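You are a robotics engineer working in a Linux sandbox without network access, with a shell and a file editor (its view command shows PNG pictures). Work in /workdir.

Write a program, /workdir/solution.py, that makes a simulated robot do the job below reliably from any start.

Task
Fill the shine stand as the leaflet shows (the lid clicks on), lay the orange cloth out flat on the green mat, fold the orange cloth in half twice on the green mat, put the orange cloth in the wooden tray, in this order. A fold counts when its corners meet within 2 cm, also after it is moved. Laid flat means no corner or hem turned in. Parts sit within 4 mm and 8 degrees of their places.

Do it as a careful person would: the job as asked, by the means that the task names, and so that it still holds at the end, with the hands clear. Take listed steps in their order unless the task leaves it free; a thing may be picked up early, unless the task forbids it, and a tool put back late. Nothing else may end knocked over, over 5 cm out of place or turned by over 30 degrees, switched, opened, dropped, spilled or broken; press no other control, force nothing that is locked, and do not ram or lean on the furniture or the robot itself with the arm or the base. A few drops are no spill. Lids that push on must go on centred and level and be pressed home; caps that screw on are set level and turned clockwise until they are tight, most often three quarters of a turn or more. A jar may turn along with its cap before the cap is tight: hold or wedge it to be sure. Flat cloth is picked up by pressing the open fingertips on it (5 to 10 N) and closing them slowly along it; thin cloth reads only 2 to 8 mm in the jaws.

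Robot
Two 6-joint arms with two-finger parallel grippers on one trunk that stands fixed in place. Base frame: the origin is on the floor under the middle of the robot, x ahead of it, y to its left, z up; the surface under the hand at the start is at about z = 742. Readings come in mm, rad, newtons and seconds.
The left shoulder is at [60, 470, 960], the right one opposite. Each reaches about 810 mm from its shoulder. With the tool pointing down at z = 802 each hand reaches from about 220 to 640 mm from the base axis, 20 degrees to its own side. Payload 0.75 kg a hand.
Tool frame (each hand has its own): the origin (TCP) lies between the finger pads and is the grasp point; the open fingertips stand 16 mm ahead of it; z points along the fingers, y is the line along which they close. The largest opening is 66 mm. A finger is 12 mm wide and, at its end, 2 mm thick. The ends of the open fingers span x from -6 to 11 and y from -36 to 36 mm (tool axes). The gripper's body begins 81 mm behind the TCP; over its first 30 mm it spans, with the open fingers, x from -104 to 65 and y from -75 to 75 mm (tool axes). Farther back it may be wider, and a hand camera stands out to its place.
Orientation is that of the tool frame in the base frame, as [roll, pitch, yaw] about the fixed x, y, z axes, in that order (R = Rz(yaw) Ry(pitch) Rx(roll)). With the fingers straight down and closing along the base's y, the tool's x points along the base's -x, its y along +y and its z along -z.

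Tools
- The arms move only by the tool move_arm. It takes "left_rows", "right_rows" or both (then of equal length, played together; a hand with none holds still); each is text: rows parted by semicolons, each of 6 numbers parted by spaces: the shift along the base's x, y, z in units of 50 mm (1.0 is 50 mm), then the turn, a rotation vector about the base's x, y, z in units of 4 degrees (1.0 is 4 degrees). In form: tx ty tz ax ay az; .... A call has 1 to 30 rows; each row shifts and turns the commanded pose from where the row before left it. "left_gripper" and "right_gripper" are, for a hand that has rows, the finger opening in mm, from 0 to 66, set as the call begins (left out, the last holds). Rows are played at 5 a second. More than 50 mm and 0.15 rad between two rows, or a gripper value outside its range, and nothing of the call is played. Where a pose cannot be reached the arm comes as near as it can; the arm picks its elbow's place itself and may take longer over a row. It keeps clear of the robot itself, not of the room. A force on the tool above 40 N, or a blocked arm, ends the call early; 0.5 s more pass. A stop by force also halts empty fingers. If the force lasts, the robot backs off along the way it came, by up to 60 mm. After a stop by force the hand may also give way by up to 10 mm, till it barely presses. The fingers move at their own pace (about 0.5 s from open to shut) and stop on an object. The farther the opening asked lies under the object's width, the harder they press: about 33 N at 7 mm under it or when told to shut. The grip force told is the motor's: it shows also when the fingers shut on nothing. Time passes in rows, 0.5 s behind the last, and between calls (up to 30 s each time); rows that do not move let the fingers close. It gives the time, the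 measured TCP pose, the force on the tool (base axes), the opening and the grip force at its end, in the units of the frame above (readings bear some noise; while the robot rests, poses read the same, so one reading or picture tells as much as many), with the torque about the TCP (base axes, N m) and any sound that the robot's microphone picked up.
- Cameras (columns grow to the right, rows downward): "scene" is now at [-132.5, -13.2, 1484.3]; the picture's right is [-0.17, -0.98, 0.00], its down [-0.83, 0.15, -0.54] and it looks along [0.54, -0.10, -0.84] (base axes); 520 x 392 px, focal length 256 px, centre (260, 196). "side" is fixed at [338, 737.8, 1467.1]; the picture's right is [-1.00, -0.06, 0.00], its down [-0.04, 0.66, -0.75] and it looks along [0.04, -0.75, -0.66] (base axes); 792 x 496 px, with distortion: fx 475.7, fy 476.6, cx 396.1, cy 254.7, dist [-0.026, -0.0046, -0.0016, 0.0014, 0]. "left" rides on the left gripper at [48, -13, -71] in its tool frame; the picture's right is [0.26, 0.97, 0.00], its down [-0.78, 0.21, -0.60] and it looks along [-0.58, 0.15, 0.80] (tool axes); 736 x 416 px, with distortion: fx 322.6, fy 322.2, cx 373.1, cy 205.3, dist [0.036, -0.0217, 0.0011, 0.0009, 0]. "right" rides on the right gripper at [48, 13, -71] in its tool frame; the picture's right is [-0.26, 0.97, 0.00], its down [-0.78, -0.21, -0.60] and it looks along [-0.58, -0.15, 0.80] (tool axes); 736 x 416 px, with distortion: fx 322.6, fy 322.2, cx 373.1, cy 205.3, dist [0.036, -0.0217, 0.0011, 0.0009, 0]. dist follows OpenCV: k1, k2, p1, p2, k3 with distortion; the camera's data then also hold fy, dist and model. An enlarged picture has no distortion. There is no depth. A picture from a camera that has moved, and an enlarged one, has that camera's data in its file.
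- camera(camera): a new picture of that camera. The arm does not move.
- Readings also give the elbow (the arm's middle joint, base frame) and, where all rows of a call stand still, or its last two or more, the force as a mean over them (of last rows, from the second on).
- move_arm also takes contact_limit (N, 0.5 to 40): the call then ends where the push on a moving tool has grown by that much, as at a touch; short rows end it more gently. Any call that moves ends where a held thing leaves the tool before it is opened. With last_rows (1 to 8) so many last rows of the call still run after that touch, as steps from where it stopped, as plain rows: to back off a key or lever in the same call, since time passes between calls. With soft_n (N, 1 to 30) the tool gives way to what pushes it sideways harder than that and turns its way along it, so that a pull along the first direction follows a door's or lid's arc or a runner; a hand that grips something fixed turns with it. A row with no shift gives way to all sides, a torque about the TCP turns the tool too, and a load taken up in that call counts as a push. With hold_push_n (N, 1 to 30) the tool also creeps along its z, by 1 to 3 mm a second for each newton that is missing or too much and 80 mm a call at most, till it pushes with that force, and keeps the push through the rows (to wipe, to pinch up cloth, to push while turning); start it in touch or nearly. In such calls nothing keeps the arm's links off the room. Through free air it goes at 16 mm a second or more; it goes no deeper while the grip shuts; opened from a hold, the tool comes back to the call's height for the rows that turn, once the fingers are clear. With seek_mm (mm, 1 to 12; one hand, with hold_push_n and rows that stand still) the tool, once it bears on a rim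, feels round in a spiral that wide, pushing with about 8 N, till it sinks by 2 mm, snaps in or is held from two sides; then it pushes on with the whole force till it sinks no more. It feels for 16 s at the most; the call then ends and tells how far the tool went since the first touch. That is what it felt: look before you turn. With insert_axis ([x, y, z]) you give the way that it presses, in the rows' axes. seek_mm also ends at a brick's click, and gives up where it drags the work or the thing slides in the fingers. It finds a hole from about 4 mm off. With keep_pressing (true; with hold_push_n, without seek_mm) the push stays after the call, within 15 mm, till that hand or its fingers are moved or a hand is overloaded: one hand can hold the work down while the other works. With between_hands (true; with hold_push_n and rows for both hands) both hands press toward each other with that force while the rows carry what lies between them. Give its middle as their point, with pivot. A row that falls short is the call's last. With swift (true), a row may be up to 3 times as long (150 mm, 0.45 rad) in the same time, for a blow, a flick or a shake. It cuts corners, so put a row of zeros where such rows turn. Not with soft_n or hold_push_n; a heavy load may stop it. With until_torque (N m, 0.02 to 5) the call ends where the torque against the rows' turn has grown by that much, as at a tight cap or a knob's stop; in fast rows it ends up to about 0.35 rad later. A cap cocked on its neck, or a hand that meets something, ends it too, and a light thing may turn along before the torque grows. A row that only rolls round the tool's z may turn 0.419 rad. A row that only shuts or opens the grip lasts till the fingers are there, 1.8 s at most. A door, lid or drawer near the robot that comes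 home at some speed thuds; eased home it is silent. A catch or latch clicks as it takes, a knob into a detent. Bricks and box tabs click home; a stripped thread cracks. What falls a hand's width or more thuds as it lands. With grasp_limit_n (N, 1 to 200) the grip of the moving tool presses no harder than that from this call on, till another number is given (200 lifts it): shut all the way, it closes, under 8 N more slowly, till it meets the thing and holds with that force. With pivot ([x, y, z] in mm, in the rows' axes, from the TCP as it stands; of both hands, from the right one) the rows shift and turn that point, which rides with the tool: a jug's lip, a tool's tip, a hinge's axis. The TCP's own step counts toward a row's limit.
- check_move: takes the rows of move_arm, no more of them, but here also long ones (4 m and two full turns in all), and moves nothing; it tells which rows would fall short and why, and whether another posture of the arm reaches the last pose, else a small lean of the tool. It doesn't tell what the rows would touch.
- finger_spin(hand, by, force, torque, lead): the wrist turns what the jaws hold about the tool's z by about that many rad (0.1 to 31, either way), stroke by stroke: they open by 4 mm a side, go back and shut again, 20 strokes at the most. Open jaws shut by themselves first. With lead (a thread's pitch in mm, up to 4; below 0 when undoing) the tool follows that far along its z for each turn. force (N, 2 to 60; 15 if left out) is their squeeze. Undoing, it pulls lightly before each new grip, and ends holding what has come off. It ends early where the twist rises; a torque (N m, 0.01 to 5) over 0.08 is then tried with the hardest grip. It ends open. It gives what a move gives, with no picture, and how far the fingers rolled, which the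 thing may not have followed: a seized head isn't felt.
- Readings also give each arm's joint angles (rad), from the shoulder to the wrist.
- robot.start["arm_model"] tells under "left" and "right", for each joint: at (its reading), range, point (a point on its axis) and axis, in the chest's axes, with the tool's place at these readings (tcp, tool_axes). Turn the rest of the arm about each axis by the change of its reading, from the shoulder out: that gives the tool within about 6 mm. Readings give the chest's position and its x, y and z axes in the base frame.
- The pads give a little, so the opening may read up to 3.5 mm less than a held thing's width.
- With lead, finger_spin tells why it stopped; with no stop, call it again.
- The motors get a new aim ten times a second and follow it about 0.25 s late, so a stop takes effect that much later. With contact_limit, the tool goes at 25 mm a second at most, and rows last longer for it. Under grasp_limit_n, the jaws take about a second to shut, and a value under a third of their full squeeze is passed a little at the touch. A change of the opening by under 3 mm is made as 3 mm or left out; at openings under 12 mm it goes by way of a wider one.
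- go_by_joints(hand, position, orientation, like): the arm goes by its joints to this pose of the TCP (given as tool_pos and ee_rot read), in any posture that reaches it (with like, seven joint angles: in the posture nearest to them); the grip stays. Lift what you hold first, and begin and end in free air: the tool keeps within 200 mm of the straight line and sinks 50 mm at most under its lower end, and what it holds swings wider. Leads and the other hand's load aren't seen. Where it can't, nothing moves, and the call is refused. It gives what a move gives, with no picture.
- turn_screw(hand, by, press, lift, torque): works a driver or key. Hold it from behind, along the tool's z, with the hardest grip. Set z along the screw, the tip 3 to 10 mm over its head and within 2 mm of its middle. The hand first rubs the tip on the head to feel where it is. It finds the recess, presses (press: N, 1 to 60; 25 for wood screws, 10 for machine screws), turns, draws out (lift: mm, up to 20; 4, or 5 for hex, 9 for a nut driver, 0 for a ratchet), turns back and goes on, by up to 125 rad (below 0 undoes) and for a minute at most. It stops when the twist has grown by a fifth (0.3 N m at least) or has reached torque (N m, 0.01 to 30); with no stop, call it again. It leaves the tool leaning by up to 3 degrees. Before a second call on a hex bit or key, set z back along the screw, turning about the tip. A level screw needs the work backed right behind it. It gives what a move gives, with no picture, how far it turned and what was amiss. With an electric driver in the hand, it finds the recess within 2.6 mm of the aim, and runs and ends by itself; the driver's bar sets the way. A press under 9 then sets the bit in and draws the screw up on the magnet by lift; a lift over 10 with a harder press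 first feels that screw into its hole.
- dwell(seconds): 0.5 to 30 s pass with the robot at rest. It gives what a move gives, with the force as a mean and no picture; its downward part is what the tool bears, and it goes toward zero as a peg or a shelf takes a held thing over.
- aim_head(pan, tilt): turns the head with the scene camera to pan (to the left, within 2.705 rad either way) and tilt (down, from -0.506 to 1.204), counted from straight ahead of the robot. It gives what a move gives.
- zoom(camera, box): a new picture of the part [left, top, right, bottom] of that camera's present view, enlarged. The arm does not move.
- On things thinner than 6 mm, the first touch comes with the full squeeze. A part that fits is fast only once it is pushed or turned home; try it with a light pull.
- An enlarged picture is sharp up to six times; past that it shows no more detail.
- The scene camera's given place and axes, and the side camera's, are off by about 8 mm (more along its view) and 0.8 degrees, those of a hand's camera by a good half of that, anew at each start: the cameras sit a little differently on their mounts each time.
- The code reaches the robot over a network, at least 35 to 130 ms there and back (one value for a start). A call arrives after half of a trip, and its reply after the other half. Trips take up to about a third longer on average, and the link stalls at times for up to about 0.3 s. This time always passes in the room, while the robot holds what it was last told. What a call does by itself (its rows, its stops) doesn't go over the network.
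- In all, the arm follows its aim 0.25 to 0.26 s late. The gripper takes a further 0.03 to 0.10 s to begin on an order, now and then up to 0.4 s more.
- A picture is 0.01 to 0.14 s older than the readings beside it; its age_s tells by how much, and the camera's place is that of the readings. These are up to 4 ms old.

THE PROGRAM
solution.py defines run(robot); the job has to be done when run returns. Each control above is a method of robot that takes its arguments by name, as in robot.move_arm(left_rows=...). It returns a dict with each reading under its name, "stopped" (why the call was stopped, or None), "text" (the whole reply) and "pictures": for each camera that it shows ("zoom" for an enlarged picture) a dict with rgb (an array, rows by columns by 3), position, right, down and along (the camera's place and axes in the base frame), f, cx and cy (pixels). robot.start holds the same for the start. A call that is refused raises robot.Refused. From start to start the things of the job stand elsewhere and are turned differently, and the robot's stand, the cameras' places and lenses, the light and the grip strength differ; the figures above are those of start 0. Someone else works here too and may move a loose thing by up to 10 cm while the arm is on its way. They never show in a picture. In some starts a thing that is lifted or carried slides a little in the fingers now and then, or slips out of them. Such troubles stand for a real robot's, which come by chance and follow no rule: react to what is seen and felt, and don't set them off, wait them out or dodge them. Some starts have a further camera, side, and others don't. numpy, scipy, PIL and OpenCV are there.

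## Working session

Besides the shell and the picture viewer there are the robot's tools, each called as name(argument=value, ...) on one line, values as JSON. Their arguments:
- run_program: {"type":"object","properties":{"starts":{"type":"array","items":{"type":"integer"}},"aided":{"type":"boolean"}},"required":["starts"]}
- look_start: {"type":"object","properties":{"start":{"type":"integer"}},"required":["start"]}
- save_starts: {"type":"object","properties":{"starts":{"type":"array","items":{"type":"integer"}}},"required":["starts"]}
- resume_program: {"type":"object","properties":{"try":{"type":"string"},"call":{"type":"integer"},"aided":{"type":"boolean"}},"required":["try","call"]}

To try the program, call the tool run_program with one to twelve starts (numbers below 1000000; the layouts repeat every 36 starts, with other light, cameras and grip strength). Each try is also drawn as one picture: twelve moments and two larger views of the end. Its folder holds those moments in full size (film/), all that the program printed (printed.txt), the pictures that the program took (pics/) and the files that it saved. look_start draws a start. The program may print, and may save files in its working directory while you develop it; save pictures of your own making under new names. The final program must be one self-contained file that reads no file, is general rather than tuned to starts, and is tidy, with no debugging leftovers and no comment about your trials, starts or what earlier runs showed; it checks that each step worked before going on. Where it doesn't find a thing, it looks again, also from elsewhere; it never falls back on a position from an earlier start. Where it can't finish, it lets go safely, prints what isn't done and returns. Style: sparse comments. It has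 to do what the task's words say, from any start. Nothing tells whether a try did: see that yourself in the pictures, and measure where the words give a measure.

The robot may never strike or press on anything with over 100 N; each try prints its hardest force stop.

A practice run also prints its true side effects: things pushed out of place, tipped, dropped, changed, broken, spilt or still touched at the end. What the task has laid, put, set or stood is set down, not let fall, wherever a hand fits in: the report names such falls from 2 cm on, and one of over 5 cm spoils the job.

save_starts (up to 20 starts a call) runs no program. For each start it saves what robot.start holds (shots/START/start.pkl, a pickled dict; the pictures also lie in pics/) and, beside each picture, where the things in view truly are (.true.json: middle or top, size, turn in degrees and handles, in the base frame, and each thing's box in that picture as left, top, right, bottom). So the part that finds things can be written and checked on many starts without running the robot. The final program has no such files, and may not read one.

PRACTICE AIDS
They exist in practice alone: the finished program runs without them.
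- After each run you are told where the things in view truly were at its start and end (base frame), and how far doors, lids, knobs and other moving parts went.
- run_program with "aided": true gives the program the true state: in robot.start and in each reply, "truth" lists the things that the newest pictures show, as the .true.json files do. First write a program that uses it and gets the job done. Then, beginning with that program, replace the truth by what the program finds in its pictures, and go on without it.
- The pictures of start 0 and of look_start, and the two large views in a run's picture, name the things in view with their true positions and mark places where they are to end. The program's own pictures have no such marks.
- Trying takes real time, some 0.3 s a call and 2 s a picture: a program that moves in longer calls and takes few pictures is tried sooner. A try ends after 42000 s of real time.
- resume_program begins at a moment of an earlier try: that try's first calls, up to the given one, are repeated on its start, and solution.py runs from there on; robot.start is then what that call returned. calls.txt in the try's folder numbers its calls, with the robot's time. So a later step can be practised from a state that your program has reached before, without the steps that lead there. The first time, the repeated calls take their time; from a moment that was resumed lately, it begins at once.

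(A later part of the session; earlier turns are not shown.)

View /workdir/tmp/v.png

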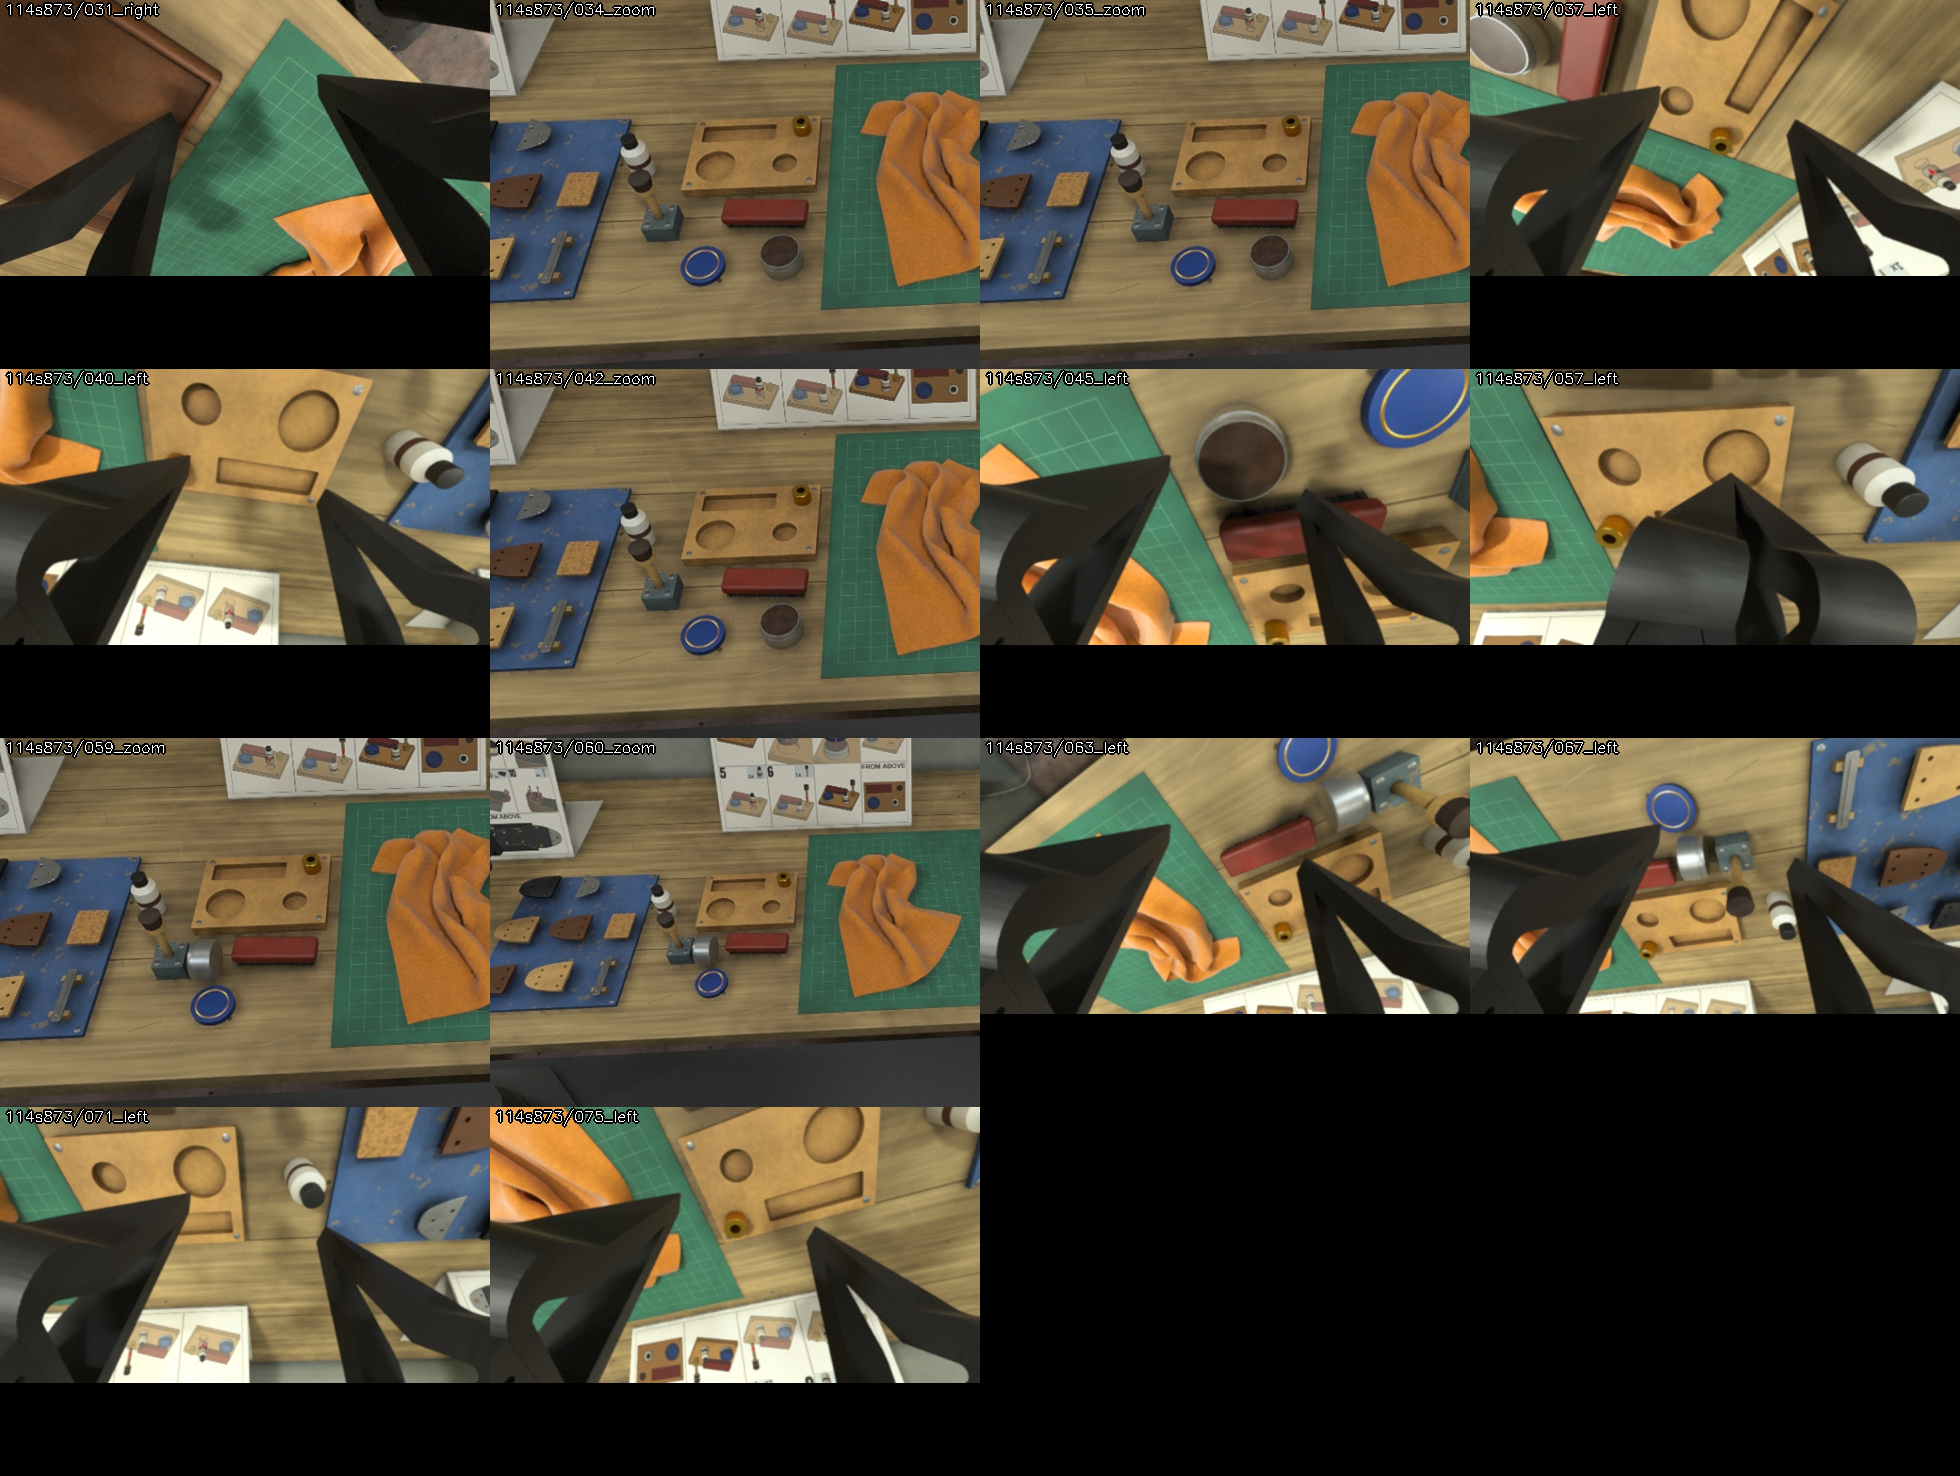

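```bash
cd /workdir && cat src/cloth.py
```

```text
from devlib import *
from calib import *
from clothvis import *
from things import *
from pair import *

# ---------------------------------------------------------------- handling the cloth

BITE, INSET = 36.0, 16.0  # how much cloth a pinch takes up, and how far from a corner it is made
HALF_FOLDED = np.array([148, 88, 0])  # half the sides of the cloth when it is folded once
HOLDING, TWO_LAYERS = 0.8, 2.05  # least jaw readings with cloth between the fingers
SCOOP = 42.0  # the least slope at which the hand clears the mat
SKEW = 20.0  # degrees by which the left hand points past a fold, to keep its body off the stand
END_INSET = 32.0  # how far from the cloth's end the left hand takes the first fold
P = {}  # DEV


class Mishap(Trouble):
    """Something that a new attempt may put right."""


class Miss(Mishap):
    """A mishap that leaves the cloth's folds as they were."""


def hem_frame(a, b):
    """The frame between two points, with a on its +y side."""
    return Pose(at_height((a + b) / 2, MAT_Z), rot_z(heading(a - b) - np.pi / 2))


def touching(arm, tip, yaw):
    axes = arm.easy_tool(tip + FINGERTIP[2] * UP, yaw).R
    return Pose(tip - axes @ FINGERTIP + 6 * abs(axes[2, 0]) * UP, axes)


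def scooping(frame, spot, roll=0.0, opening=0.0, slope=SCOOP, yaw=0.0):
    """The hand pointing along the frame's y and down, with its lower fingertip at spot."""
    roll, slope, yaw = np.radians([roll, slope, yaw])
    axes = frame.R @ rot_z(yaw) @ rot([-np.pi / 2 - slope, 0, 0]) @ rot_z(np.pi + roll)
    return Pose(frame.apply(spot) - axes @ (FINGERTIP - [0, np.sign(axes[2, 1]) * opening / 2, 0]), axes)


class Hem:
    """An edge of the cloth between the two hands; the x of its frames points into the cloth."""

    def __init__(self, rig, span):
        self.rig, self.span = rig, span
        self.loose = 0.0  # how much more than usual of the cloth hangs past the fingers

    def at(self, frame, x, z, roll=0.0, wider=0.0):
        half = (self.span + wider) / 2
        return hands_at(self.rig.arms, frame, [[x, half, z], [x, -half, z]], np.radians(roll))

    def go(self, *stations, **options):
        go(self.rig, *stations, **options)

    def carry(self, frame, *places, **options):
        carry(self.rig, *(self.at(frame, *place) for place in places), **options)

    def release(self, frame):
        self.carry(frame, (28, 16.5, 35), step=8)
        self.go(self.at(frame, 28, 16.5, 35), grip=44)
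        self.go({arm: arm.aim.shifted(-35 * arm.aim.R[:, 2]) for arm in self.rig.arms}, step=12)
        self.leave(frame, 40)

    def leave(self, frame, x):
        self.go(self.at(frame, x, 70), self.at(frame, x, 150, wider=40), step=25)
        self.rig.park()


def go(rig, *stations, **options):
    for arm, pose in (place for station in stations for place in station.items()):
        if clearance(pose, rig.obstacles, hand_points(40)) < -3:
            raise Mishap("something is in the way of the %s hand" % arm.side)
        if not arm.reaches(pose, 1):
            raise Mishap("the %s hand does not reach that far" % arm.side)
    if not rig.move({arm: [station[arm] for station in stations] for arm in stations[0]}, **options):
        raise Mishap("a move was cut short")


def carry(rig, *stations, **options):
    go(rig, *stations, **options)
    if min(arm.opening for arm in stations[0]) < HOLDING:
        raise Mishap("the cloth slipped out of the fingers")


def raised(station, height):
    return {arm: arm.eased(pose.shifted(height * UP), 9) for arm, pose in station.items()}


def drag(rig, stations, force):
    """Draws the pressing fingertips along and takes them clear; how far the cloth got is for the eyes to tell."""
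    with suppress(Mishap):
        go(rig, *stations, push=-force * UP, rest=1)
    end = {arm: arm.aim for arm in stations[0]}
    go(rig, raised(end, 20), raised(end, 120), step=20)
    rig.park()


def let_go(rig):
    """Lowers any cloth that is held, opens the hands and takes them clear."""
    holding = [arm for arm in rig.arms if HOLDING < arm.opening < 13]
    if holding:
        room = min(arm.aim.apply(hand_points(40))[:, 2].min() for arm in holding) - MAT_Z
        rig.move({arm: [arm.eased(arm.aim.shifted(min(26 - room, 0) * UP))] for arm in holding}, step=15)
        rig.move({arm: [arm.aim] for arm in holding}, grip=40)
    for arm in rig.arms:
        if arm.aim.p[2] < MAT_Z + 160:
            back = arm.aim.shifted(-40 * arm.aim.R[:, 2])
            rig.move({arm: [arm.eased(back), arm.eased(back.shifted(100 * UP))]}, step=15)
    rig.park()


class Folding:
    def __init__(self, rig, mat):
        self.rig, self.mat = rig, mat
        self.left, self.right = rig.arms
        # Where the cloth lies for its second fold: within reach of both hands.
        self.crosswise = Pose([max(524, mat.p[0] - 60), mat.p[1] + 10 + 0.15 * (mat.p[0] - 495), MAT_Z])
        self.tray = None
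        self.round, self.leeway = 0, 0.0  # the leeway is for small flaws that outlast turning the cloth over
        self.overhang = 0.0  # of the first fold's upper right corner, which hides the lower one

    def see(self, point=None, radius=330, height=2):
        return see_cloth(self.rig, self.mat, point, radius, height)

    def press(self, shape, station, force):
        """Sets the fingertips on the cloth, unless it has been moved."""
        rig = self.rig
        go(rig, raised(station, 16))
        rig.settle(raised(station, 14), 1.5, 3)
        if shape and not shape.still_in(rig.head_view(shape.centre, 260), self.mat):
            raise Miss("the cloth was moved")
        go(rig, station, step=5, free=False)
        go(rig, station, rows=2, push=-force * UP)

    def pinch(self, shape, station):
        self.press(shape, station, 7)
        go(self.rig, station, rows=2, push=-7 * UP, grip=0, grasp_limit_n=200)
        st(self.rig, 'shut', *station)  # DEV
        try:
            carry(self.rig, raised(station, 33), step=15)
        except Mishap:
            raise Miss("the pinch missed")
        finally: st(self.rig, 'lift', *station)  # DEV

    def scoop(self, arm, fold, slope, depth, back=0):
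        """Slips a finger under the pinned cloth's fold and grips its faces; the fold's y points into the cloth."""
        rig = self.rig

        def at(x, y, z):
            return {arm: scooping(fold, [x, y, z], 180 * (arm is self.left), 26, slope, SKEW * (arm is self.left))}

        go(rig, at(0, -10, 12), grip=26)
        rig.settle(at(0, -10, 9), 1.5, 2)
        go(rig, at(0, -7, 1.5), rows=2, free=False)
        self.dev(arm.side[0] + '0', fold, arm)  # DEV
        # Moving to and fro, the finger slides under the fold instead of pushing it along.
        strokes = [*zip((12, -12) * 4 + (0,), np.linspace(-4, depth, 9)), (0, depth), (0, depth - back)]
        go(rig, *(at(x, y, 1.5 + max(y, 0) / 20) for x, y in strokes), step=12, rest=1, free=False)
        self.dev(arm.side[0] + '1', fold, arm); snap(rig, 'h' + arm.side[0], fold.p, 90)  # DEV
        go(rig, {arm: arm.aim}, rows=2, grip=0, grasp_limit_n=200, free=False)
        self.dev(arm.side[0] + '2', fold, arm); snap(rig, 'g' + arm.side[0], fold.p, 90); st(rig, 'shut', arm)  # DEV
        if arm.opening < HOLDING:
            raise Miss("the fold was not caught")

    def attempt(self, step, shape):
        for _ in range(3):
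            try:
                return step(shape)
            except Miss as miss:
                print("Trying again:", miss)
                log('SAY', step.__name__, miss)  # DEV
                let_go(self.rig)
                shape = self.see()
        return step(shape)

    def take_corners(self, shape):
        """Pinches the two corners of the nearest short hem."""
        corners = [corner for corner in shape.corners if corner.angle < 2.2 and corner.bluntness < 8]
        pairs = [(a, b) for a in corners for b in corners if 230 < (b.index - a.index) % len(shape.edge) < 335
                 and norm(a.p - b.p) > 170 and unit(a.p - b.p)[1] > 0.35]
        if not pairs:
            raise Miss("no two corners of the cloth are in sight")
        pair = min(pairs, key=lambda pair: pair[0].p[0] + pair[1].p[0] - pair[0].p[1] + pair[1].p[1])
        grips = {}
        for arm, corner, side in zip(self.rig.arms, pair, (1, -1)):
            frame = Pose(corner.p, rot_z(corner.inward + side * np.pi / 4))
            twist = wrap(frame.yaw) + side * np.pi / 2 - arm.outward(corner.p)
            grips[arm] = max((hand_at(arm, frame @ Pose([BITE / 2 - 2, -side * INSET, 0], rot_z(turn)), 1.5 * UP, side)
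                              for turn in np.clip(twist + np.arange(5) * 0.15, -2.9, 2.9) - twist),
                             key=lambda grip: min(clearance(grip, self.rig.obstacles, hand_points(40)), 12))
        go(self.rig, raised(grips, 110), grip=BITE + 4)
        self.pinch(shape, grips)
        return hem_frame(pair[0].p, pair[1].p), Hem(self.rig, CLOTH_WIDTH - 2 * INSET - 4)

    def over_hem(self, shape, x, opening):
        """Brings the hands over the near corners, x from the hem; returns the hem's frame and the hem."""
        left, right = (corner.p for corner in shape.extremes()[:2])
        frame, hem = hem_frame(left, right), Hem(self.rig, norm(left - right) - 2 * INSET)
        hem.go(hem.at(frame, x, 150, wider=60), hem.at(frame, x, 70, wider=10), grip=opening)
        return frame, hem

    def take_hem(self, shape):
        """Pinches two corners; of a cloth that has been folded the upper ones, with all fingers on that layer."""
        if not (self.round and shape.is_doubled()):
            return self.take_corners(shape)
        if np.diff(shape.box()[1]) < 0:
            shape = self.turn_back(shape)
        frame, hem = self.over_hem(shape, 29, BITE + 4)
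        frame, hem.span = frame @ Pose([0, -4, 0]), hem.span - 8
        self.pinch(shape, hem.at(frame, 29, 3))
        if max(arm.opening for arm in self.rig.arms) > 3.1:
            raise Miss("both layers came up")
        hem.loose = 12.0
        return frame, hem

    def spread(self, shape):
        """Lifts the cloth by two corners and lays it down from the far end."""
        mat = self.mat
        _, hem = self.take_hem(shape)
        # The farther the mat is from the left shoulder, the more the cloth is turned and shifted toward that.
        shoulder = self.left.shoulder + self.left.calibration[12:]
        remote, utmost = np.clip((norm((mat.p - shoulder)[:2]) - [720, 800]) / [70, 15], 0, 1)
        frame = mat @ Pose([max(-217 + 17 * remote - 4 * utmost, 250 - mat.p[0]), -8, 0], rot_z(0.13 * remote))
        start = frame @ Pose([0, 12 - 8 * remote + 12 * utmost, 0])
        aside = start.local(shoulder) - [0, hem.span / 2, 0]
        far = min(425 - 10 * remote, mat.p[0] + 205 - frame.p[0], aside[0] + np.sqrt(790 ** 2 - aside[1] ** 2))
        outermost = Pose([far, hem.span / 2, 0])
        start = start @ outermost.turned(0.07 * utmost) @ outermost.inverse()
        log('far', far)  # DEV
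        hem.carry(start, (170, 200), (230, 350), (far, 346), step=30, rest=7)
        hem.go(hem.at(start, far, 329), hem.at(start, min(far - 60, 340), 282), hem.at(frame, 100, 70), step=25)
        hem.carry(frame, (62 + hem.loose, 40, 35), step=18)
        hem.release(frame @ Pose([10 + hem.loose, 0, 0]))
        return self.see()

    def smooth(self, shape):
        """Stretches the creases out of the near corners by opening the fingers on them."""
        frame, hem = self.over_hem(shape, 21, 31)
        self.press(shape, hem.at(frame, 21, 1.5), 6)
        hem.go(hem.at(frame, 18, 1.5), rows=2, push=-6 * UP, grip=42)
        hem.leave(frame, 18)
        return self.see()

    def flatten(self, shape):
        for _ in range(2):
            if shape.area > 0.92 * CLOTH_WIDTH * CLOTH_LENGTH:
                shape = self.smooth(shape)
                if shape.is_flat(self.leeway):
                    return shape
        raise Mishap("the cloth does not lie flat")

    def lay_free_hem(self, frame, hem):
        """Lifts the cloth and lays its hanging half down in front; returns where that hem lies."""
        hem.span -= 5
        hem.carry(frame, (110, 170), (130, 300), (120, 352), step=30)
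        place = Pose([max(360, self.mat.p[0] - 140), min(-60, self.mat.p[1] + 40), MAT_Z], self.mat.R)
        hang, half = CLOTH_LENGTH - BITE, CLOTH_LENGTH / 2
        hem.carry(place, (-85, hang + 40), step=30, rest=5)
        # The hanging hem is brushed along the mat, so that it cannot tuck under.
        hem.carry(place, (-85, hang + 24), (33, hang - 25), (half + 8, hang - half + 12), step=25, rest=2)
        return place

    def turn_over(self, shape):
        """Opens the cloth out so that its other hem comes to lie in front."""
        frame, hem = self.take_hem(shape)
        place = self.lay_free_hem(Pose(frame.p, self.mat.R), hem)
        hem.carry(place, (130, 90), (92, 22), step=18)
        hem.go(hem.at(place, 92, 22), grip=44)
        hem.leave(place, 92)
        return self.see()

    def fold_once(self, shape):
        """Lifts the near hem, lays the far one down in front, and brings the near one back onto it."""
        if not shape.is_flat(self.leeway):
            shape = self.flatten(shape)
        frame, hem = self.over_hem(shape, BITE / 2 - 2, BITE + 4)
        self.pinch(shape, hem.at(frame, BITE / 2 - 2, 1.5))
        if min(arm.opening for arm in self.rig.arms) < TWO_LAYERS - 0.1:
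            raise Miss("only the very hem was caught")
        place = self.lay_free_hem(frame, hem)
        laid = self.see(place.p, 200)
        ends = [laid.corner_toward(place, (-1, side)).p for side in (1, -1)]
        note(self, 'lay1', laid, place, ends)  # DEV
        slant = shape.slant()
        frame = hem_frame(*ends) @ (Pose([-2.3, -9.7, 0], rot_z(0.034)) if slant > 0 else Pose([-4, 1, 0]))
        hem.carry(frame, (120, 108), (79, 76, 17), (50, 44, 35), step=18)
        hem.release(frame)
        shape = self.see(place.apply([60, 0, 0]), 210, 4)
        gaps = np.subtract([corner.p for corner in shape.extremes()[:2]], ends) @ frame.R
        log('gaps', slant, I(gaps[:, :2]))  # DEV
        self.overhang = np.clip(2.5 - gaps[1, 0], -2.5, 14)
        if max(norm(gaps).max() - 24, -16 - gaps[int(slant > 0), 0]) > self.leeway or not shape.is_folded_once():
            note(self, 'bad1', shape, self.mat)  # DEV
            raise Mishap("the corners of the first fold do not meet")
        return shape

    def swing(self, shape, start, goal):
        """Slides the folded cloth from pose to pose under two fingertips; its hems are on their -y side."""
        rig = self.rig
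        # Far from its shoulder, the left wrist would straighten out.
        nearer = np.interp(norm((self.crosswise.p - self.left.shoulder)[:2]), [775, 805], [7, 29])

        def on(part):
            frame = start.moved(part * start.twist_to(goal))
            reach, (x, y, _) = np.abs(frame.R) @ HALF_FOLDED, frame.p
            if part:
                frame = Pose([max(x, 295 + reach[0]), min(y, self.mat.p[1] + 222 - reach[1]), MAT_Z], frame.R)
< truncated lines 310-315 >
... [on(part) for part in np.linspace(0, 1, 25)[1:]], 6)
        turned = self.see(goal.p, 230, 3)
        box, sides = turned.box()
        if sides.argmax() != np.abs(goal.R[:, 0]).argmax() or abs(box.yaw) > 0.25:
            raise Mishap("the cloth did not turn")
        return turned

    def turn(self, shape):
        """Turns the folded cloth till its hems lie to the right."""
        left, right = (corner.p for corner in shape.extremes()[:2])
        return self.swing(shape, Pose(left, rot_z(heading(right - left))) @ Pose(HALF_FOLDED), self.crosswise)

    def turn_back(self, shape):
        goal = Pose([self.mat.p[0] - 70, min(-60, self.mat.p[1] + 50), MAT_Z], rot_z(-np.pi / 2))
        return self.swing(shape, shape.box()[0], goal)

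    def dev(self, name, frame, arm=None):  # DEV
        arm = arm or self.right; view = hand_view(self.rig, arm); cv2.imwrite('v_%s.png' % name, view.rgb[..., ::-1]); keep(name, view, frame, true_corners(self), arm.pose)  # DEV
        log('TR', name, I(frame.local(true_corners(self))), 'tip', I(frame.local(arm.pose.apply(FINGERTIP))), 'lag', I(arm.aim.twist_to(arm.pose)[:3]), 'F', I(arm.force), [round(a.opening, 1) for a in self.rig.arms])  # DEV

    def pinching(self, frame, spot, tilt, roll=0.0):
        skew, roll, tilt = np.radians([SKEW, roll, tilt])
        return hand_at(self.left, frame @ Pose(spot, rot_z(skew)), np.zeros(3), 0, roll, tilt)

    def take_end(self, shape):
        """Lifts the near end by its fold, slips a finger under it and follows the edge to the corners."""
        rig, left, right = self.rig, self.left, self.right
        spine, near, far, _ = (corner.p for corner in shape.extremes())
        laid = Pose(near, rot_z(heading(far - near)))
        x = laid.local(spine)[0] + END_INSET
        fold = Pose(shape.edge_at(laid, x), laid.R @ rot_z(np.pi))
        span = laid.local(fold.p)[1] - 19
        pin = {right: scooping(laid, [x, span - 40, 3], slope=44)}
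        if not rig.jump_near(right, scooping(laid, [x, 60, 90], slope=38), True):
            raise Miss("the wrist did not turn")
        go(rig, {left: self.pinching(laid, [x, span, 120], 25), **raised(pin, 50)}, grip={left: 26, right: 0})
        self.press(shape, pin, 8)
        self.scoop(left, fold, np.interp(norm((fold.p - left.shoulder)[:2]), [660, 700], [56, 50]), 21, 9)
        span += 7
        carry(rig, {left: self.pinching(laid, [x, span - 16, 24], 40)}, step=8)
        self.dev('t0', laid)  # DEV
        go(rig, raised(pin, 15), {right: scooping(laid, [x, 55, 33], slope=44)}, step=12)
        top = laid.apply([x, span - 12, 52])
        carry(rig, {left: self.pinching(laid, laid.local(top), 42, 6)}, step=5)
        corner = Pose(self.see(near + [0, 50, 0], 130).corner_toward(laid, (-1, -1)).p, laid.R)
        x, y, _ = corner.local(top)
        snap(rig, 'up', near + [0, 50, 0], 130); log('TR up', I(corner.local(true_corners(self))), 'span', round(y), I(laid.local(corner.p)))  # DEV
        return (corner, y + 24, *self.trace(corner, x, y + 24))

    def trace(self, corner, held_x, span):
        """Follows the lifted edge to its corners and grips them; returns how far they stand out of the grip."""
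        rig, left, right = self.rig, self.left, self.right
        x, y = 0.7 * (held_x - END_INSET), span - 44

        def tracing(x, y, z, yaw=-66, slope=38, roll=50):
            return scooping(corner, [x, y, z], roll, 66, slope, yaw)

        go(rig, {right: tracing(-14, 10, 40, -45, 34, 5)}, {right: tracing(x - 20, y - 16, 22)}, grip=66, step=15)
        rig.settle({right: tracing(x - 16, y, 8)}, 2, 2)
        go(rig, {right: tracing(x + 32, y - 6, 8)}, step=8)
        self.dev('t1', corner); snap(rig, 'in', corner.p + [0, 70, 0], 130)  # DEV
        last = (28, 29, 6)
        go(rig, {left: self.pinching(corner, [held_x, span - 14, 44], 30, -5),
                 right: tracing(38, 34, 7, -55, 36, 0)}, step=5)
        self.dev('t2', corner)  # DEV
        go(rig, {left: self.pinching(corner, [held_x, span - 10, 34], 24, -12),
                 right: tracing(*last, 0, 40, 0)}, rows=12)
        self.dev('t3', corner)  # DEV
        go(rig, {right: scooping(corner, last, 0, 34, 40)}, rows=2, grip=0, grasp_limit_n=200)
        if right.opening < HOLDING:
            raise Miss("the corners were not caught")
        held = self.see(corner.p, 110, 21)
        ray = held.view.pose.p - at_height(held.corner_toward(corner, (-1, -1)).p, MAT_Z + 21)
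        eye, ray = right.pose.local(held.view.pose.p), ray @ right.pose.R
        aside, _, deep = (eye - ray * eye[1] / ray[1] - FINGERTIP) * [1, 1, -1]
        true = (right.pose.local(true_corners(self))[[0, 3]] - FINGERTIP) * [1, 1, -1]  # DEV
        log('TR held', I([aside, deep]), I(true), round(right.opening, 1)); note(self, 'held', held, corner)  # DEV
        if right.opening < TWO_LAYERS or aside + deep > 75 or deep < 4:
            raise Mishap("the corners did not come up together")
        return min(aside, 5 + 0.72 * aside), min(deep, 38)

    def fold_again(self, shape):
        """Turns the near half over onto the far one, like a page."""
        rig, left, right = self.rig, self.left, self.right
        if norm(shape.centre - self.crosswise.p) > 30:
            shape = self.swing(shape, shape.box()[0], self.crosswise)
        corner, span, aside, deep = self.take_end(shape)

        def both(frame, x, z, roll, spine=None):
            edge = rot_y(np.radians(roll))[:, 0]
            ahead = np.clip(frame.local(spine.p)[0] - 26, -30, 35) if spine else 0
            spot = 9 * edge + [x + ahead, span - deep - 10 * edge[0] ** 2, z]
            # The left wrist cannot roll as far as the right one.
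            slope = np.interp(roll, [0, 30, 55, 90, 126, 144, 162, 172], [62, 41, 28, 20, 37, 53, 65, 70])
            angles = 180 - min(roll, 45 + roll / 2), 0, slope, 180 + SKEW * (roll == 0)
            return {left: left.unwound(left.eased(scooping(frame, spot, *angles), 13)),
                    right: scooping(frame, [x, 0, z], roll, 0, SCOOP - 31 * edge[2] ** 2)}

        # The right wrist can roll right over only once it is bent forward again.
        lifted = both(corner @ Pose([0, 24, 0]), 20, 50, 0)
        lifted[right] = lifted[right].shifted(10 * corner.R[:, 1])
        carry(rig, {**lifted, right: right.straightened(lifted[right], -0.2)}, rows=12, free=False)
        if not rig.jump(right, right.straightened(lifted[right], 0.2)):
            raise Mishap("the wrist did not turn")
        snap(rig, 'sw1', corner.p + [0, 70, 0], 130); st(rig, 'sw1'); log('TR sw1', I(corner.local(true_corners(self))))  # DEV
        carry(rig, lifted, rows=12, free=False)
        start = Pose([max(self.mat.p[0] - 260, 264), corner.p[1] + 20, MAT_Z], corner.R)
        carry(rig, both(start, 55, 80, 30), both(start, 0, 105, 55), step=12, rest=1)
        laid = self.see(start.apply([170, 60, 0]), 170, 3)
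        goal, spine = (Pose(far_corner(laid.edge, corner, side), corner.R) for side in (-1, 1))
        note(self, 'apex', laid, goal); g0, s0 = goal, spine  # DEV
        offset, radius = Pose([-15 - 0.4 * aside, 18.5 + 0.3 * deep + 0.6 * self.overhang, 0]), 150 - aside
        arc = [(-radius * (1 + 0.96 * np.cos(angle)), 0.88 * radius * np.sin(angle) + 8, np.degrees(angle))
               for angle in np.linspace(0.4, 0.9, 6) * np.pi]
        carry(rig, *(both(goal @ offset, *point, spine) for point in arc), step=15, rest=2)
        # The lower half is drawn along a little.
        goal = corner_under_hand(rig, right, self.mat, goal @ Pose([-19, -6, 0]))
        spine = corner_under_hand(rig, left, self.mat, spine @ Pose([4, -4, 0]))
        log('TR drift', I(g0.local(goal.p)[:2]), I(g0.local([s0.p, spine.p])[:, :2])); snap(rig, 'lowh', goal.apply([-60, 70, 0]), 150); log('TR low', I(goal.local(true_corners(self)))); self.place = goal  # DEV
        place = goal @ offset
        carry(rig, both(place, -3, 20, 172, spine), step=8)
        go(rig, {left: left.aim}, grip=22)
        way_out = -24 * left.aim.R[:, 2], [-20, 14, 110]
        go(rig, *({left: left.unwound(left.aim.shifted(shift))} for shift in way_out), step=12)
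        rig.park(left)
        rig.settle({right: scooping(place, [0, 0, 14], 175)}, 1.0, 3)
        self.dev('set', goal)  # DEV
        go(rig, {right: scooping(place, [0, 0, 14], 175, 14)}, grip=14)
        go(rig, {right: scooping(place, [0, -deep - 16, 16], 175, 14)}, step=6)
        self.dev('out', goal)  # DEV
        go(rig, {right: right.aim.shifted(110 * UP)})
        rig.park()
        shape = self.see(goal.apply([-75, 85, 0]), 170, 6)
        log('is_folded2', I(shape.box()[1]), round(shape.area / shape.box()[1].prod(), 2), int(shape.creases(25)), int(shape.creases(35)), I(goal.local(shape.extremes()[2].p)))  # DEV
        if not shape.is_folded_twice():
            note(self, 'bad2', shape, self.mat)  # DEV
            raise Trouble("the corners of the second fold do not meet")
        return shape

    def pat(self, shape):
        """Presses the four corners down onto each other."""
        frame = Pose(shape.extremes()[2].p, shape.box()[0].R @ rot_z(0.75 * np.pi))
        station = {self.right: hand_at(self.right, frame, [30, 0, 5], -1)}
        go(self.rig, raised(station, 110), raised(station, 26), grip=34)
        self.press(shape, station, 8)
        go(self.rig, raised(station, 20), raised(station, 110), step=15)
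        self.rig.park()
        return self.see(shape.centre, 170, 6)

    def fold(self):
        """Lays the cloth flat and folds it twice, starting afresh where a step goes wrong."""
        steps = [self.spread, self.flatten, self.fold_once, self.turn, self.fold_again, self.pat]
        step = None
        for round_ in range(5):
            if round_ < P.get('round', 0): continue  # DEV
            self.round, self.leeway = round_, 6.0 * (round_ >= 2)
            try:
                shape = self.see()
                if step in steps[-2:] and shape.is_folded_twice():
                    return
                # Turned over twice, the cloth has had each hem hanging free, and lies on the same face again.
                for step in [self.turn_over] * 2 * (round_ in (2, 4)) + steps:
                    if P.get('fail') == step.__name__: P['fail'] = None; raise Mishap('forced')  # DEV
                    shape = self.attempt(step, shape)
                    report(self, step.__name__, shape)  # DEV
                return
            except Mishap as mishap:
                print("Laying the cloth out again:", mishap)
                log('SAY', step.__name__, mishap)  # DEV
                let_go(self.rig)
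        raise Trouble("the cloth could not be folded neatly")

    def find_tray(self):
        """Where the tray stands now; its frame is turned least from the base's axes."""
        middle = self.mat.apply([0, -350, 0])
        for view, radius in zip(outlooks(self.rig, middle, 260), (260, 420, 420)):
            fits = [TRAY.refine([view], self.tray)] if self.tray else []
            pose, support = max(fits + [TRAY.search(view, middle, (radius, radius))], key=lambda fit: fit[1])
            log('tray', round(support, 2), pose and self.mat.local(pose.p))  # DEV
            if support > TRAY.enough:
                self.tray = pose
                return Pose(at_height(pose.p, MAT_Z), rot_z(wrap(pose.yaw, np.pi / 2)))
        raise Mishap("the wooden tray was not found")

    def slide(self, shape, start, goal):
        """Slides the folded cloth from pose to pose under the open fingers."""
        rig, right = self.rig, self.right

        def on(part):
            return {right: hand_at(right, start.moved(part * start.twist_to(goal)), [-10, 0, 5], -1)}

        go(rig, raised(on(0), 120), grip=60)
        self.press(shape, on(0), 7)
        drag(rig, [on(part) for part in np.linspace(0, 1, 21)[1:]], 7)

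    def face_tray(self, shape):
        """Turns the folded cloth till its last fold faces the tray."""
        tray = self.find_tray()
        x = np.clip(tray.p[0], 410, max(460, self.mat.p[0] - 90))
        goal = Pose([x, min(-45, self.mat.p[1] + 120), MAT_Z], self.mat.R @ rot_z(np.pi / 2))
        box, sides = shape.box()
        self.slide(shape, box.turned(np.pi / 2 * (sides[0] > sides[1])), goal)
        turned = self.see(goal.p, 170, 6)
        box, sides = turned.box()
        if sides[0] < sides[1] or not -0.55 < box.yaw < 0.35:
            raise Miss("the cloth did not turn")
        return turned

    def stow(self, shape):
        """Pins the folded cloth, slips a finger under its last fold, and draws it into the tray by that."""
        rig, left, right = self.rig, self.left, self.right
        tray, box = self.find_tray(), shape.box()[0]
        spine = Pose(shape.edge_at(box.turned(np.pi), 0), box.R)

        def at(frame, y, z, slope, opening=0.0):
            return {right: scooping(frame, [0, y, z], 0, opening, slope)}

        pin = {left: touching(left, spine.apply([0, 64, 6]), left.outward(spine.p) + 1.2)}
        go(rig, {**raised(pin, 110), **at(spine, -30, 110, 50, 26)}, grip={left: 0, right: 26})
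        self.press(shape, pin, 8)
        self.scoop(right, spine, 38, 19)
        go(rig, raised(pin, 20), raised(pin, 120), step=20)
        rig.park(left)
        carry(rig, at(spine, 10, 30, 45), at(tray, 160, 50, 55), step=12)
        tray = self.find_tray()
        carry(rig, at(tray, 80, 50, 60), at(tray, 0, 36, 68), step=12)
        snap(rig, 'h2', tray.apply([0, 80, 0]), 150); log('TR tow', spread(true_corners(self), 2), I(tray.local(true_corners(self))))  # DEV
        carry(rig, at(tray, -42, 20, 74), at(tray, -50, 9, 75), step=8)
        go(rig, at(tray, -62, 9, 75, 22), grip=22)
        go(rig, at(tray, -74, 32, 82, 22), at(tray, -60, 130, 90), step=15)
        rig.park()
        return tray

    def put_away(self):
        for _ in range(3):
            try:
                shape = self.attempt(self.face_tray, self.see(None, 280, 6))
                report(self, 'face', shape)  # DEV
                tray = self.attempt(self.stow, shape)
            except Mishap as mishap:
                print("Trying again:", mishap)
                log('SAY stow', mishap)  # DEV
                let_go(self.rig)
                continue
            for _ in range(3):
                stowed = see_cloth_in_tray(self.rig, tray, shape)
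                if stowed is None or box_distance(tray.local(stowed.centre), TRAY.half, 0) > -45:
                    break
                report(self, 'stow', stowed); log('in tray', round(box_distance(tray.local(stowed.edge), TRAY.half, 0).max()), I(stowed.box()[1]))  # DEV
                if box_distance(tray.local(stowed.edge), TRAY.half, 0).max() < -2:
                    return
                self.slide(None, *(Pose(p + 6 * UP, tray.R @ rot_z(np.pi / 2)) for p in (stowed.centre, tray.p)))
        raise Trouble("the cloth does not lie in the tray")
```

```bash
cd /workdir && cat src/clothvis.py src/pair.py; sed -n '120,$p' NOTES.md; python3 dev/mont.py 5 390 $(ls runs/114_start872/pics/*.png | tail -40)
```

```text
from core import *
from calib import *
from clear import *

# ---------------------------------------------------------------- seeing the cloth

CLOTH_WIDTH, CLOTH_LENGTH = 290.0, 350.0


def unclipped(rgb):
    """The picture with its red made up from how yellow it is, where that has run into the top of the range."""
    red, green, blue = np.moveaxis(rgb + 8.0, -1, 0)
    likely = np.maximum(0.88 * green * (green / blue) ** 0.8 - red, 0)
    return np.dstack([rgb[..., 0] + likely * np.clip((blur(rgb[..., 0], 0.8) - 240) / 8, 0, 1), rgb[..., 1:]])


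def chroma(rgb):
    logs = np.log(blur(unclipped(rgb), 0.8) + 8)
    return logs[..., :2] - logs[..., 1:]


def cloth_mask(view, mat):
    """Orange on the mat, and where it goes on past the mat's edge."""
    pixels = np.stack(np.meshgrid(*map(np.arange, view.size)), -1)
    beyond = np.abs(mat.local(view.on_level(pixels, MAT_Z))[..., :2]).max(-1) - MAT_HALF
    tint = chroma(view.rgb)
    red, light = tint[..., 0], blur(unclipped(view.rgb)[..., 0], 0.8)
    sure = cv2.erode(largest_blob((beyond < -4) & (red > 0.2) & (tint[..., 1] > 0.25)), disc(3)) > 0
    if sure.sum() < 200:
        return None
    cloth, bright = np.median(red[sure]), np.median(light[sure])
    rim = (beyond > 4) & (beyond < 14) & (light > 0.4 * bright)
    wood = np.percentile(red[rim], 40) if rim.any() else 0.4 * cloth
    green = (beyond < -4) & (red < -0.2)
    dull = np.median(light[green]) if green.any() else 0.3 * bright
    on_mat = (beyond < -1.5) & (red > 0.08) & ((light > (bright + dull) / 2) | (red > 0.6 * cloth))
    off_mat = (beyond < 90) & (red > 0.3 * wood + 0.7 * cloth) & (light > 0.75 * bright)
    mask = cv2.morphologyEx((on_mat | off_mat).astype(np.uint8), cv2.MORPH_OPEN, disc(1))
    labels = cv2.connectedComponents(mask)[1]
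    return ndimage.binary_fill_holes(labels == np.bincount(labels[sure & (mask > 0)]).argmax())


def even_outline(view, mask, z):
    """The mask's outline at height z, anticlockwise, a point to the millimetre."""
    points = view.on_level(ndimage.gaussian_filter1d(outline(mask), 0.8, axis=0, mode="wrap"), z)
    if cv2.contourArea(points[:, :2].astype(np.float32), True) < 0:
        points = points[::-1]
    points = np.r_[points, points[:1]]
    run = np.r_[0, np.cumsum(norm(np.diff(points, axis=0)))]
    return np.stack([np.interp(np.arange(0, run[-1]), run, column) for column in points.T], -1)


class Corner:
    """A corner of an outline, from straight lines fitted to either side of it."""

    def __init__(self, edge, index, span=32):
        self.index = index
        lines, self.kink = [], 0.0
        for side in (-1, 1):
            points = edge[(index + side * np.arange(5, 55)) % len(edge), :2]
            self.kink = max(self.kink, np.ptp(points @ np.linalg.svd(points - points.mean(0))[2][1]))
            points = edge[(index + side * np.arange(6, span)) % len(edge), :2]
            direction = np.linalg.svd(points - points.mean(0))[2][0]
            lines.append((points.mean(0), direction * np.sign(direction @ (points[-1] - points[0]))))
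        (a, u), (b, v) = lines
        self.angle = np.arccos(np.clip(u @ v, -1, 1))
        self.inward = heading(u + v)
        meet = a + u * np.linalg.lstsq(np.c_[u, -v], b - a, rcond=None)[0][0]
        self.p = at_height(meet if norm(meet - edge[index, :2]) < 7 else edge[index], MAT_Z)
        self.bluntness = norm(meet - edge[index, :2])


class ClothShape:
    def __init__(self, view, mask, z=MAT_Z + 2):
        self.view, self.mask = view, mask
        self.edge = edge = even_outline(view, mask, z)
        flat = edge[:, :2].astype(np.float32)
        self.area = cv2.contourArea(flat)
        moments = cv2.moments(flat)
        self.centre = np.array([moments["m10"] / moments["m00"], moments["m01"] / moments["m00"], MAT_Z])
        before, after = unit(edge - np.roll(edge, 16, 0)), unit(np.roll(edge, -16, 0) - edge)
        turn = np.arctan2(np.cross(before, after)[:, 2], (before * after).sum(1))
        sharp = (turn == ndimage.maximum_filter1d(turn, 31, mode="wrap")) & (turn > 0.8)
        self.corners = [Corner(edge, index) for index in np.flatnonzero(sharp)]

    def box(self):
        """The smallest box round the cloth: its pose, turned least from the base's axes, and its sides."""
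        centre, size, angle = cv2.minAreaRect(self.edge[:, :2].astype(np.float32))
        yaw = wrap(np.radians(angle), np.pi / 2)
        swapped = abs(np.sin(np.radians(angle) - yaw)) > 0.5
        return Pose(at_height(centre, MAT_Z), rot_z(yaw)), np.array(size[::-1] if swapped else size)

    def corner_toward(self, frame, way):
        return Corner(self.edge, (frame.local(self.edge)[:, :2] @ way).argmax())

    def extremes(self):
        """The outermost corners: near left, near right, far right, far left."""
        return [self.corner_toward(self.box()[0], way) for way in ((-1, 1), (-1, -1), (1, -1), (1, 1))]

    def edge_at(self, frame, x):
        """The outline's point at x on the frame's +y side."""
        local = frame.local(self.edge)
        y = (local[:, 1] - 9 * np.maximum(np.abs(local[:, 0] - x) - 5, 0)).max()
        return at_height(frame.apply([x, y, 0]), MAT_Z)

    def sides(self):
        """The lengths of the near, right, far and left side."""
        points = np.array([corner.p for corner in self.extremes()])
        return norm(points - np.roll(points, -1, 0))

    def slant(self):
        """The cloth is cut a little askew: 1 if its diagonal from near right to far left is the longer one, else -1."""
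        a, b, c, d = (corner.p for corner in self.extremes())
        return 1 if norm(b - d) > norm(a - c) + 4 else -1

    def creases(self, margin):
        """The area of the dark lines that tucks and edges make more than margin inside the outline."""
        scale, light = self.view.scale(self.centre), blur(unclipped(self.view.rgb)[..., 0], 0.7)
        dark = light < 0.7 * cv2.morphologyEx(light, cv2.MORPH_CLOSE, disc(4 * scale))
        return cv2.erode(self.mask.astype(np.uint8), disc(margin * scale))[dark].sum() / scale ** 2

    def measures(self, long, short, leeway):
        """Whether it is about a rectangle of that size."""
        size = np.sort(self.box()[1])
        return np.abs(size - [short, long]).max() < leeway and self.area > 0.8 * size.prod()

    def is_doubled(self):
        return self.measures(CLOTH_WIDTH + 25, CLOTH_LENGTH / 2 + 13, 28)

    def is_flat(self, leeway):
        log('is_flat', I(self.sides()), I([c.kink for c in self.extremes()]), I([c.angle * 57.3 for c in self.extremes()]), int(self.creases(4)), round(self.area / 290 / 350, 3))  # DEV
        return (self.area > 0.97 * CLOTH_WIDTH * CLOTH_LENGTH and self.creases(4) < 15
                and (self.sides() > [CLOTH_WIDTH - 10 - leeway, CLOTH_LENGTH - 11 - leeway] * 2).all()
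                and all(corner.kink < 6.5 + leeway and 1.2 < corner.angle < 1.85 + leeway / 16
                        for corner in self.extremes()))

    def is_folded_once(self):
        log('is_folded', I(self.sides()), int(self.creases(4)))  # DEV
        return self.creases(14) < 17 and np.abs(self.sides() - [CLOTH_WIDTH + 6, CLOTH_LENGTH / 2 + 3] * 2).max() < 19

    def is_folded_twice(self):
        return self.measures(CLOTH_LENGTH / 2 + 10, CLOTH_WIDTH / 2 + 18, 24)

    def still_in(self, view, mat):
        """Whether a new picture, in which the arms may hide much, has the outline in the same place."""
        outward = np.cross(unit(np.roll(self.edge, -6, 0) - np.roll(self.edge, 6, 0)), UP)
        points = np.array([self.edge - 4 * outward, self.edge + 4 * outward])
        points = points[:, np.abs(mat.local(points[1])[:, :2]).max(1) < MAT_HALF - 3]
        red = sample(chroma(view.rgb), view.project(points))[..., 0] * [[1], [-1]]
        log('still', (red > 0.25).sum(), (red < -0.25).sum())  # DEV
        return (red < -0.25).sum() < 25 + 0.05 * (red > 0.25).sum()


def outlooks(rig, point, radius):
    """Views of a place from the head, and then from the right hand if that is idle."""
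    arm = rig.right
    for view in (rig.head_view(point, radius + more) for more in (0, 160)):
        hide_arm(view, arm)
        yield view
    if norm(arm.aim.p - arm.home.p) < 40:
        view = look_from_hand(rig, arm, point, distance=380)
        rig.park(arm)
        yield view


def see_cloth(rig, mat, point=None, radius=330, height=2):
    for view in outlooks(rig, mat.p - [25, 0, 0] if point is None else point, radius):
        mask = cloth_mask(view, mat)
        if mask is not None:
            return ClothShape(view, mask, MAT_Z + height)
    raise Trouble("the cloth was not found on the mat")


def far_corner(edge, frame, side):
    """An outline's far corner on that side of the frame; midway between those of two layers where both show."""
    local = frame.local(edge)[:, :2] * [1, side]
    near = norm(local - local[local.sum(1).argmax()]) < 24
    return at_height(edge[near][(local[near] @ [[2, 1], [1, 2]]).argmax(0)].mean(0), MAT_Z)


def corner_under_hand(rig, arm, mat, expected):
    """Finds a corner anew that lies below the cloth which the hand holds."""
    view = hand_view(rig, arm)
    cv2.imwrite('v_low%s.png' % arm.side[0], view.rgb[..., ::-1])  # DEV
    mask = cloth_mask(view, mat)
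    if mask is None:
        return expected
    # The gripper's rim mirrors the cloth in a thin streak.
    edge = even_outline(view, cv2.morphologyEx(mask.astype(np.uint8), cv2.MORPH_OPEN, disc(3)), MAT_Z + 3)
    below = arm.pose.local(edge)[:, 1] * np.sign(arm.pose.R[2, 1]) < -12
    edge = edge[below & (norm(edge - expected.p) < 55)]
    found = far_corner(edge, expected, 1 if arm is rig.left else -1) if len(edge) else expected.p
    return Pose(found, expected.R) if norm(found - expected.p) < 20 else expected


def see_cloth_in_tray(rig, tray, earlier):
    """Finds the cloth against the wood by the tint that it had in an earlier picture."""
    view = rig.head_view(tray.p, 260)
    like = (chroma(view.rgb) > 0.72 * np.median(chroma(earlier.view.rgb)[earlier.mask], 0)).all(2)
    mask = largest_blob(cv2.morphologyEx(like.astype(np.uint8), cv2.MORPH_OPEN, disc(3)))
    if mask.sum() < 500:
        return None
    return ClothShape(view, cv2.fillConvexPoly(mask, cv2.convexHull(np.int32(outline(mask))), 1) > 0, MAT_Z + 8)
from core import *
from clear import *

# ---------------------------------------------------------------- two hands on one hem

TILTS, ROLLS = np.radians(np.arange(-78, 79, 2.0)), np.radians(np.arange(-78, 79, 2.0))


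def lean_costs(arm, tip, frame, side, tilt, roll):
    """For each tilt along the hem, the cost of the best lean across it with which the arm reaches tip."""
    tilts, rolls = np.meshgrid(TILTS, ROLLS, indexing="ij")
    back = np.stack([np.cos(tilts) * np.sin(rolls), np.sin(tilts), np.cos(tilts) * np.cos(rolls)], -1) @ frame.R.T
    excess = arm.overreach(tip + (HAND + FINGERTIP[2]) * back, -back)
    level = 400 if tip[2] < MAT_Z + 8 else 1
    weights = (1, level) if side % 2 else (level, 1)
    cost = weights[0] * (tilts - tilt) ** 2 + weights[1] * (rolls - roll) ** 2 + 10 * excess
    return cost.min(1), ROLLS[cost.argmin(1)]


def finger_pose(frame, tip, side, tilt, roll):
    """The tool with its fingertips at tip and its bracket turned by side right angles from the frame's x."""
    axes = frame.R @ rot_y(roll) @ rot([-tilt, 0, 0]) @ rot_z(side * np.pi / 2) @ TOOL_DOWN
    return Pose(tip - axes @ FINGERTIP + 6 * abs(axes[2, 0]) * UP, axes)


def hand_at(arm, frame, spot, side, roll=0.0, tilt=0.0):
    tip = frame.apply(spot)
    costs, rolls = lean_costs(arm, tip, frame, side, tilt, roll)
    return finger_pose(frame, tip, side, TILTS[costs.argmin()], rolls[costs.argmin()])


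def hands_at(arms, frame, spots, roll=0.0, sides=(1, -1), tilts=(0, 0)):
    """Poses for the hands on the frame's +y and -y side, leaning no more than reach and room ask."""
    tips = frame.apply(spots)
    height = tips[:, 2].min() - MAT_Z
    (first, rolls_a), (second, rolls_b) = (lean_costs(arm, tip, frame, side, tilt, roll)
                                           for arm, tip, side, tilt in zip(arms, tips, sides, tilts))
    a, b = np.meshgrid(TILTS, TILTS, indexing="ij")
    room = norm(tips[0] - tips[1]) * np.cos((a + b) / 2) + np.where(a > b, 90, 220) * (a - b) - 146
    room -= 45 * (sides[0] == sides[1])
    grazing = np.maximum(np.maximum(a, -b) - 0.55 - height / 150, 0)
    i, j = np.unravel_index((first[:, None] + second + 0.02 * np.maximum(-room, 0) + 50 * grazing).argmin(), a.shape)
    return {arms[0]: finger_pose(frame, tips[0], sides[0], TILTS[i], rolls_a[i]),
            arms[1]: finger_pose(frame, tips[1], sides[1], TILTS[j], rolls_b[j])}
```

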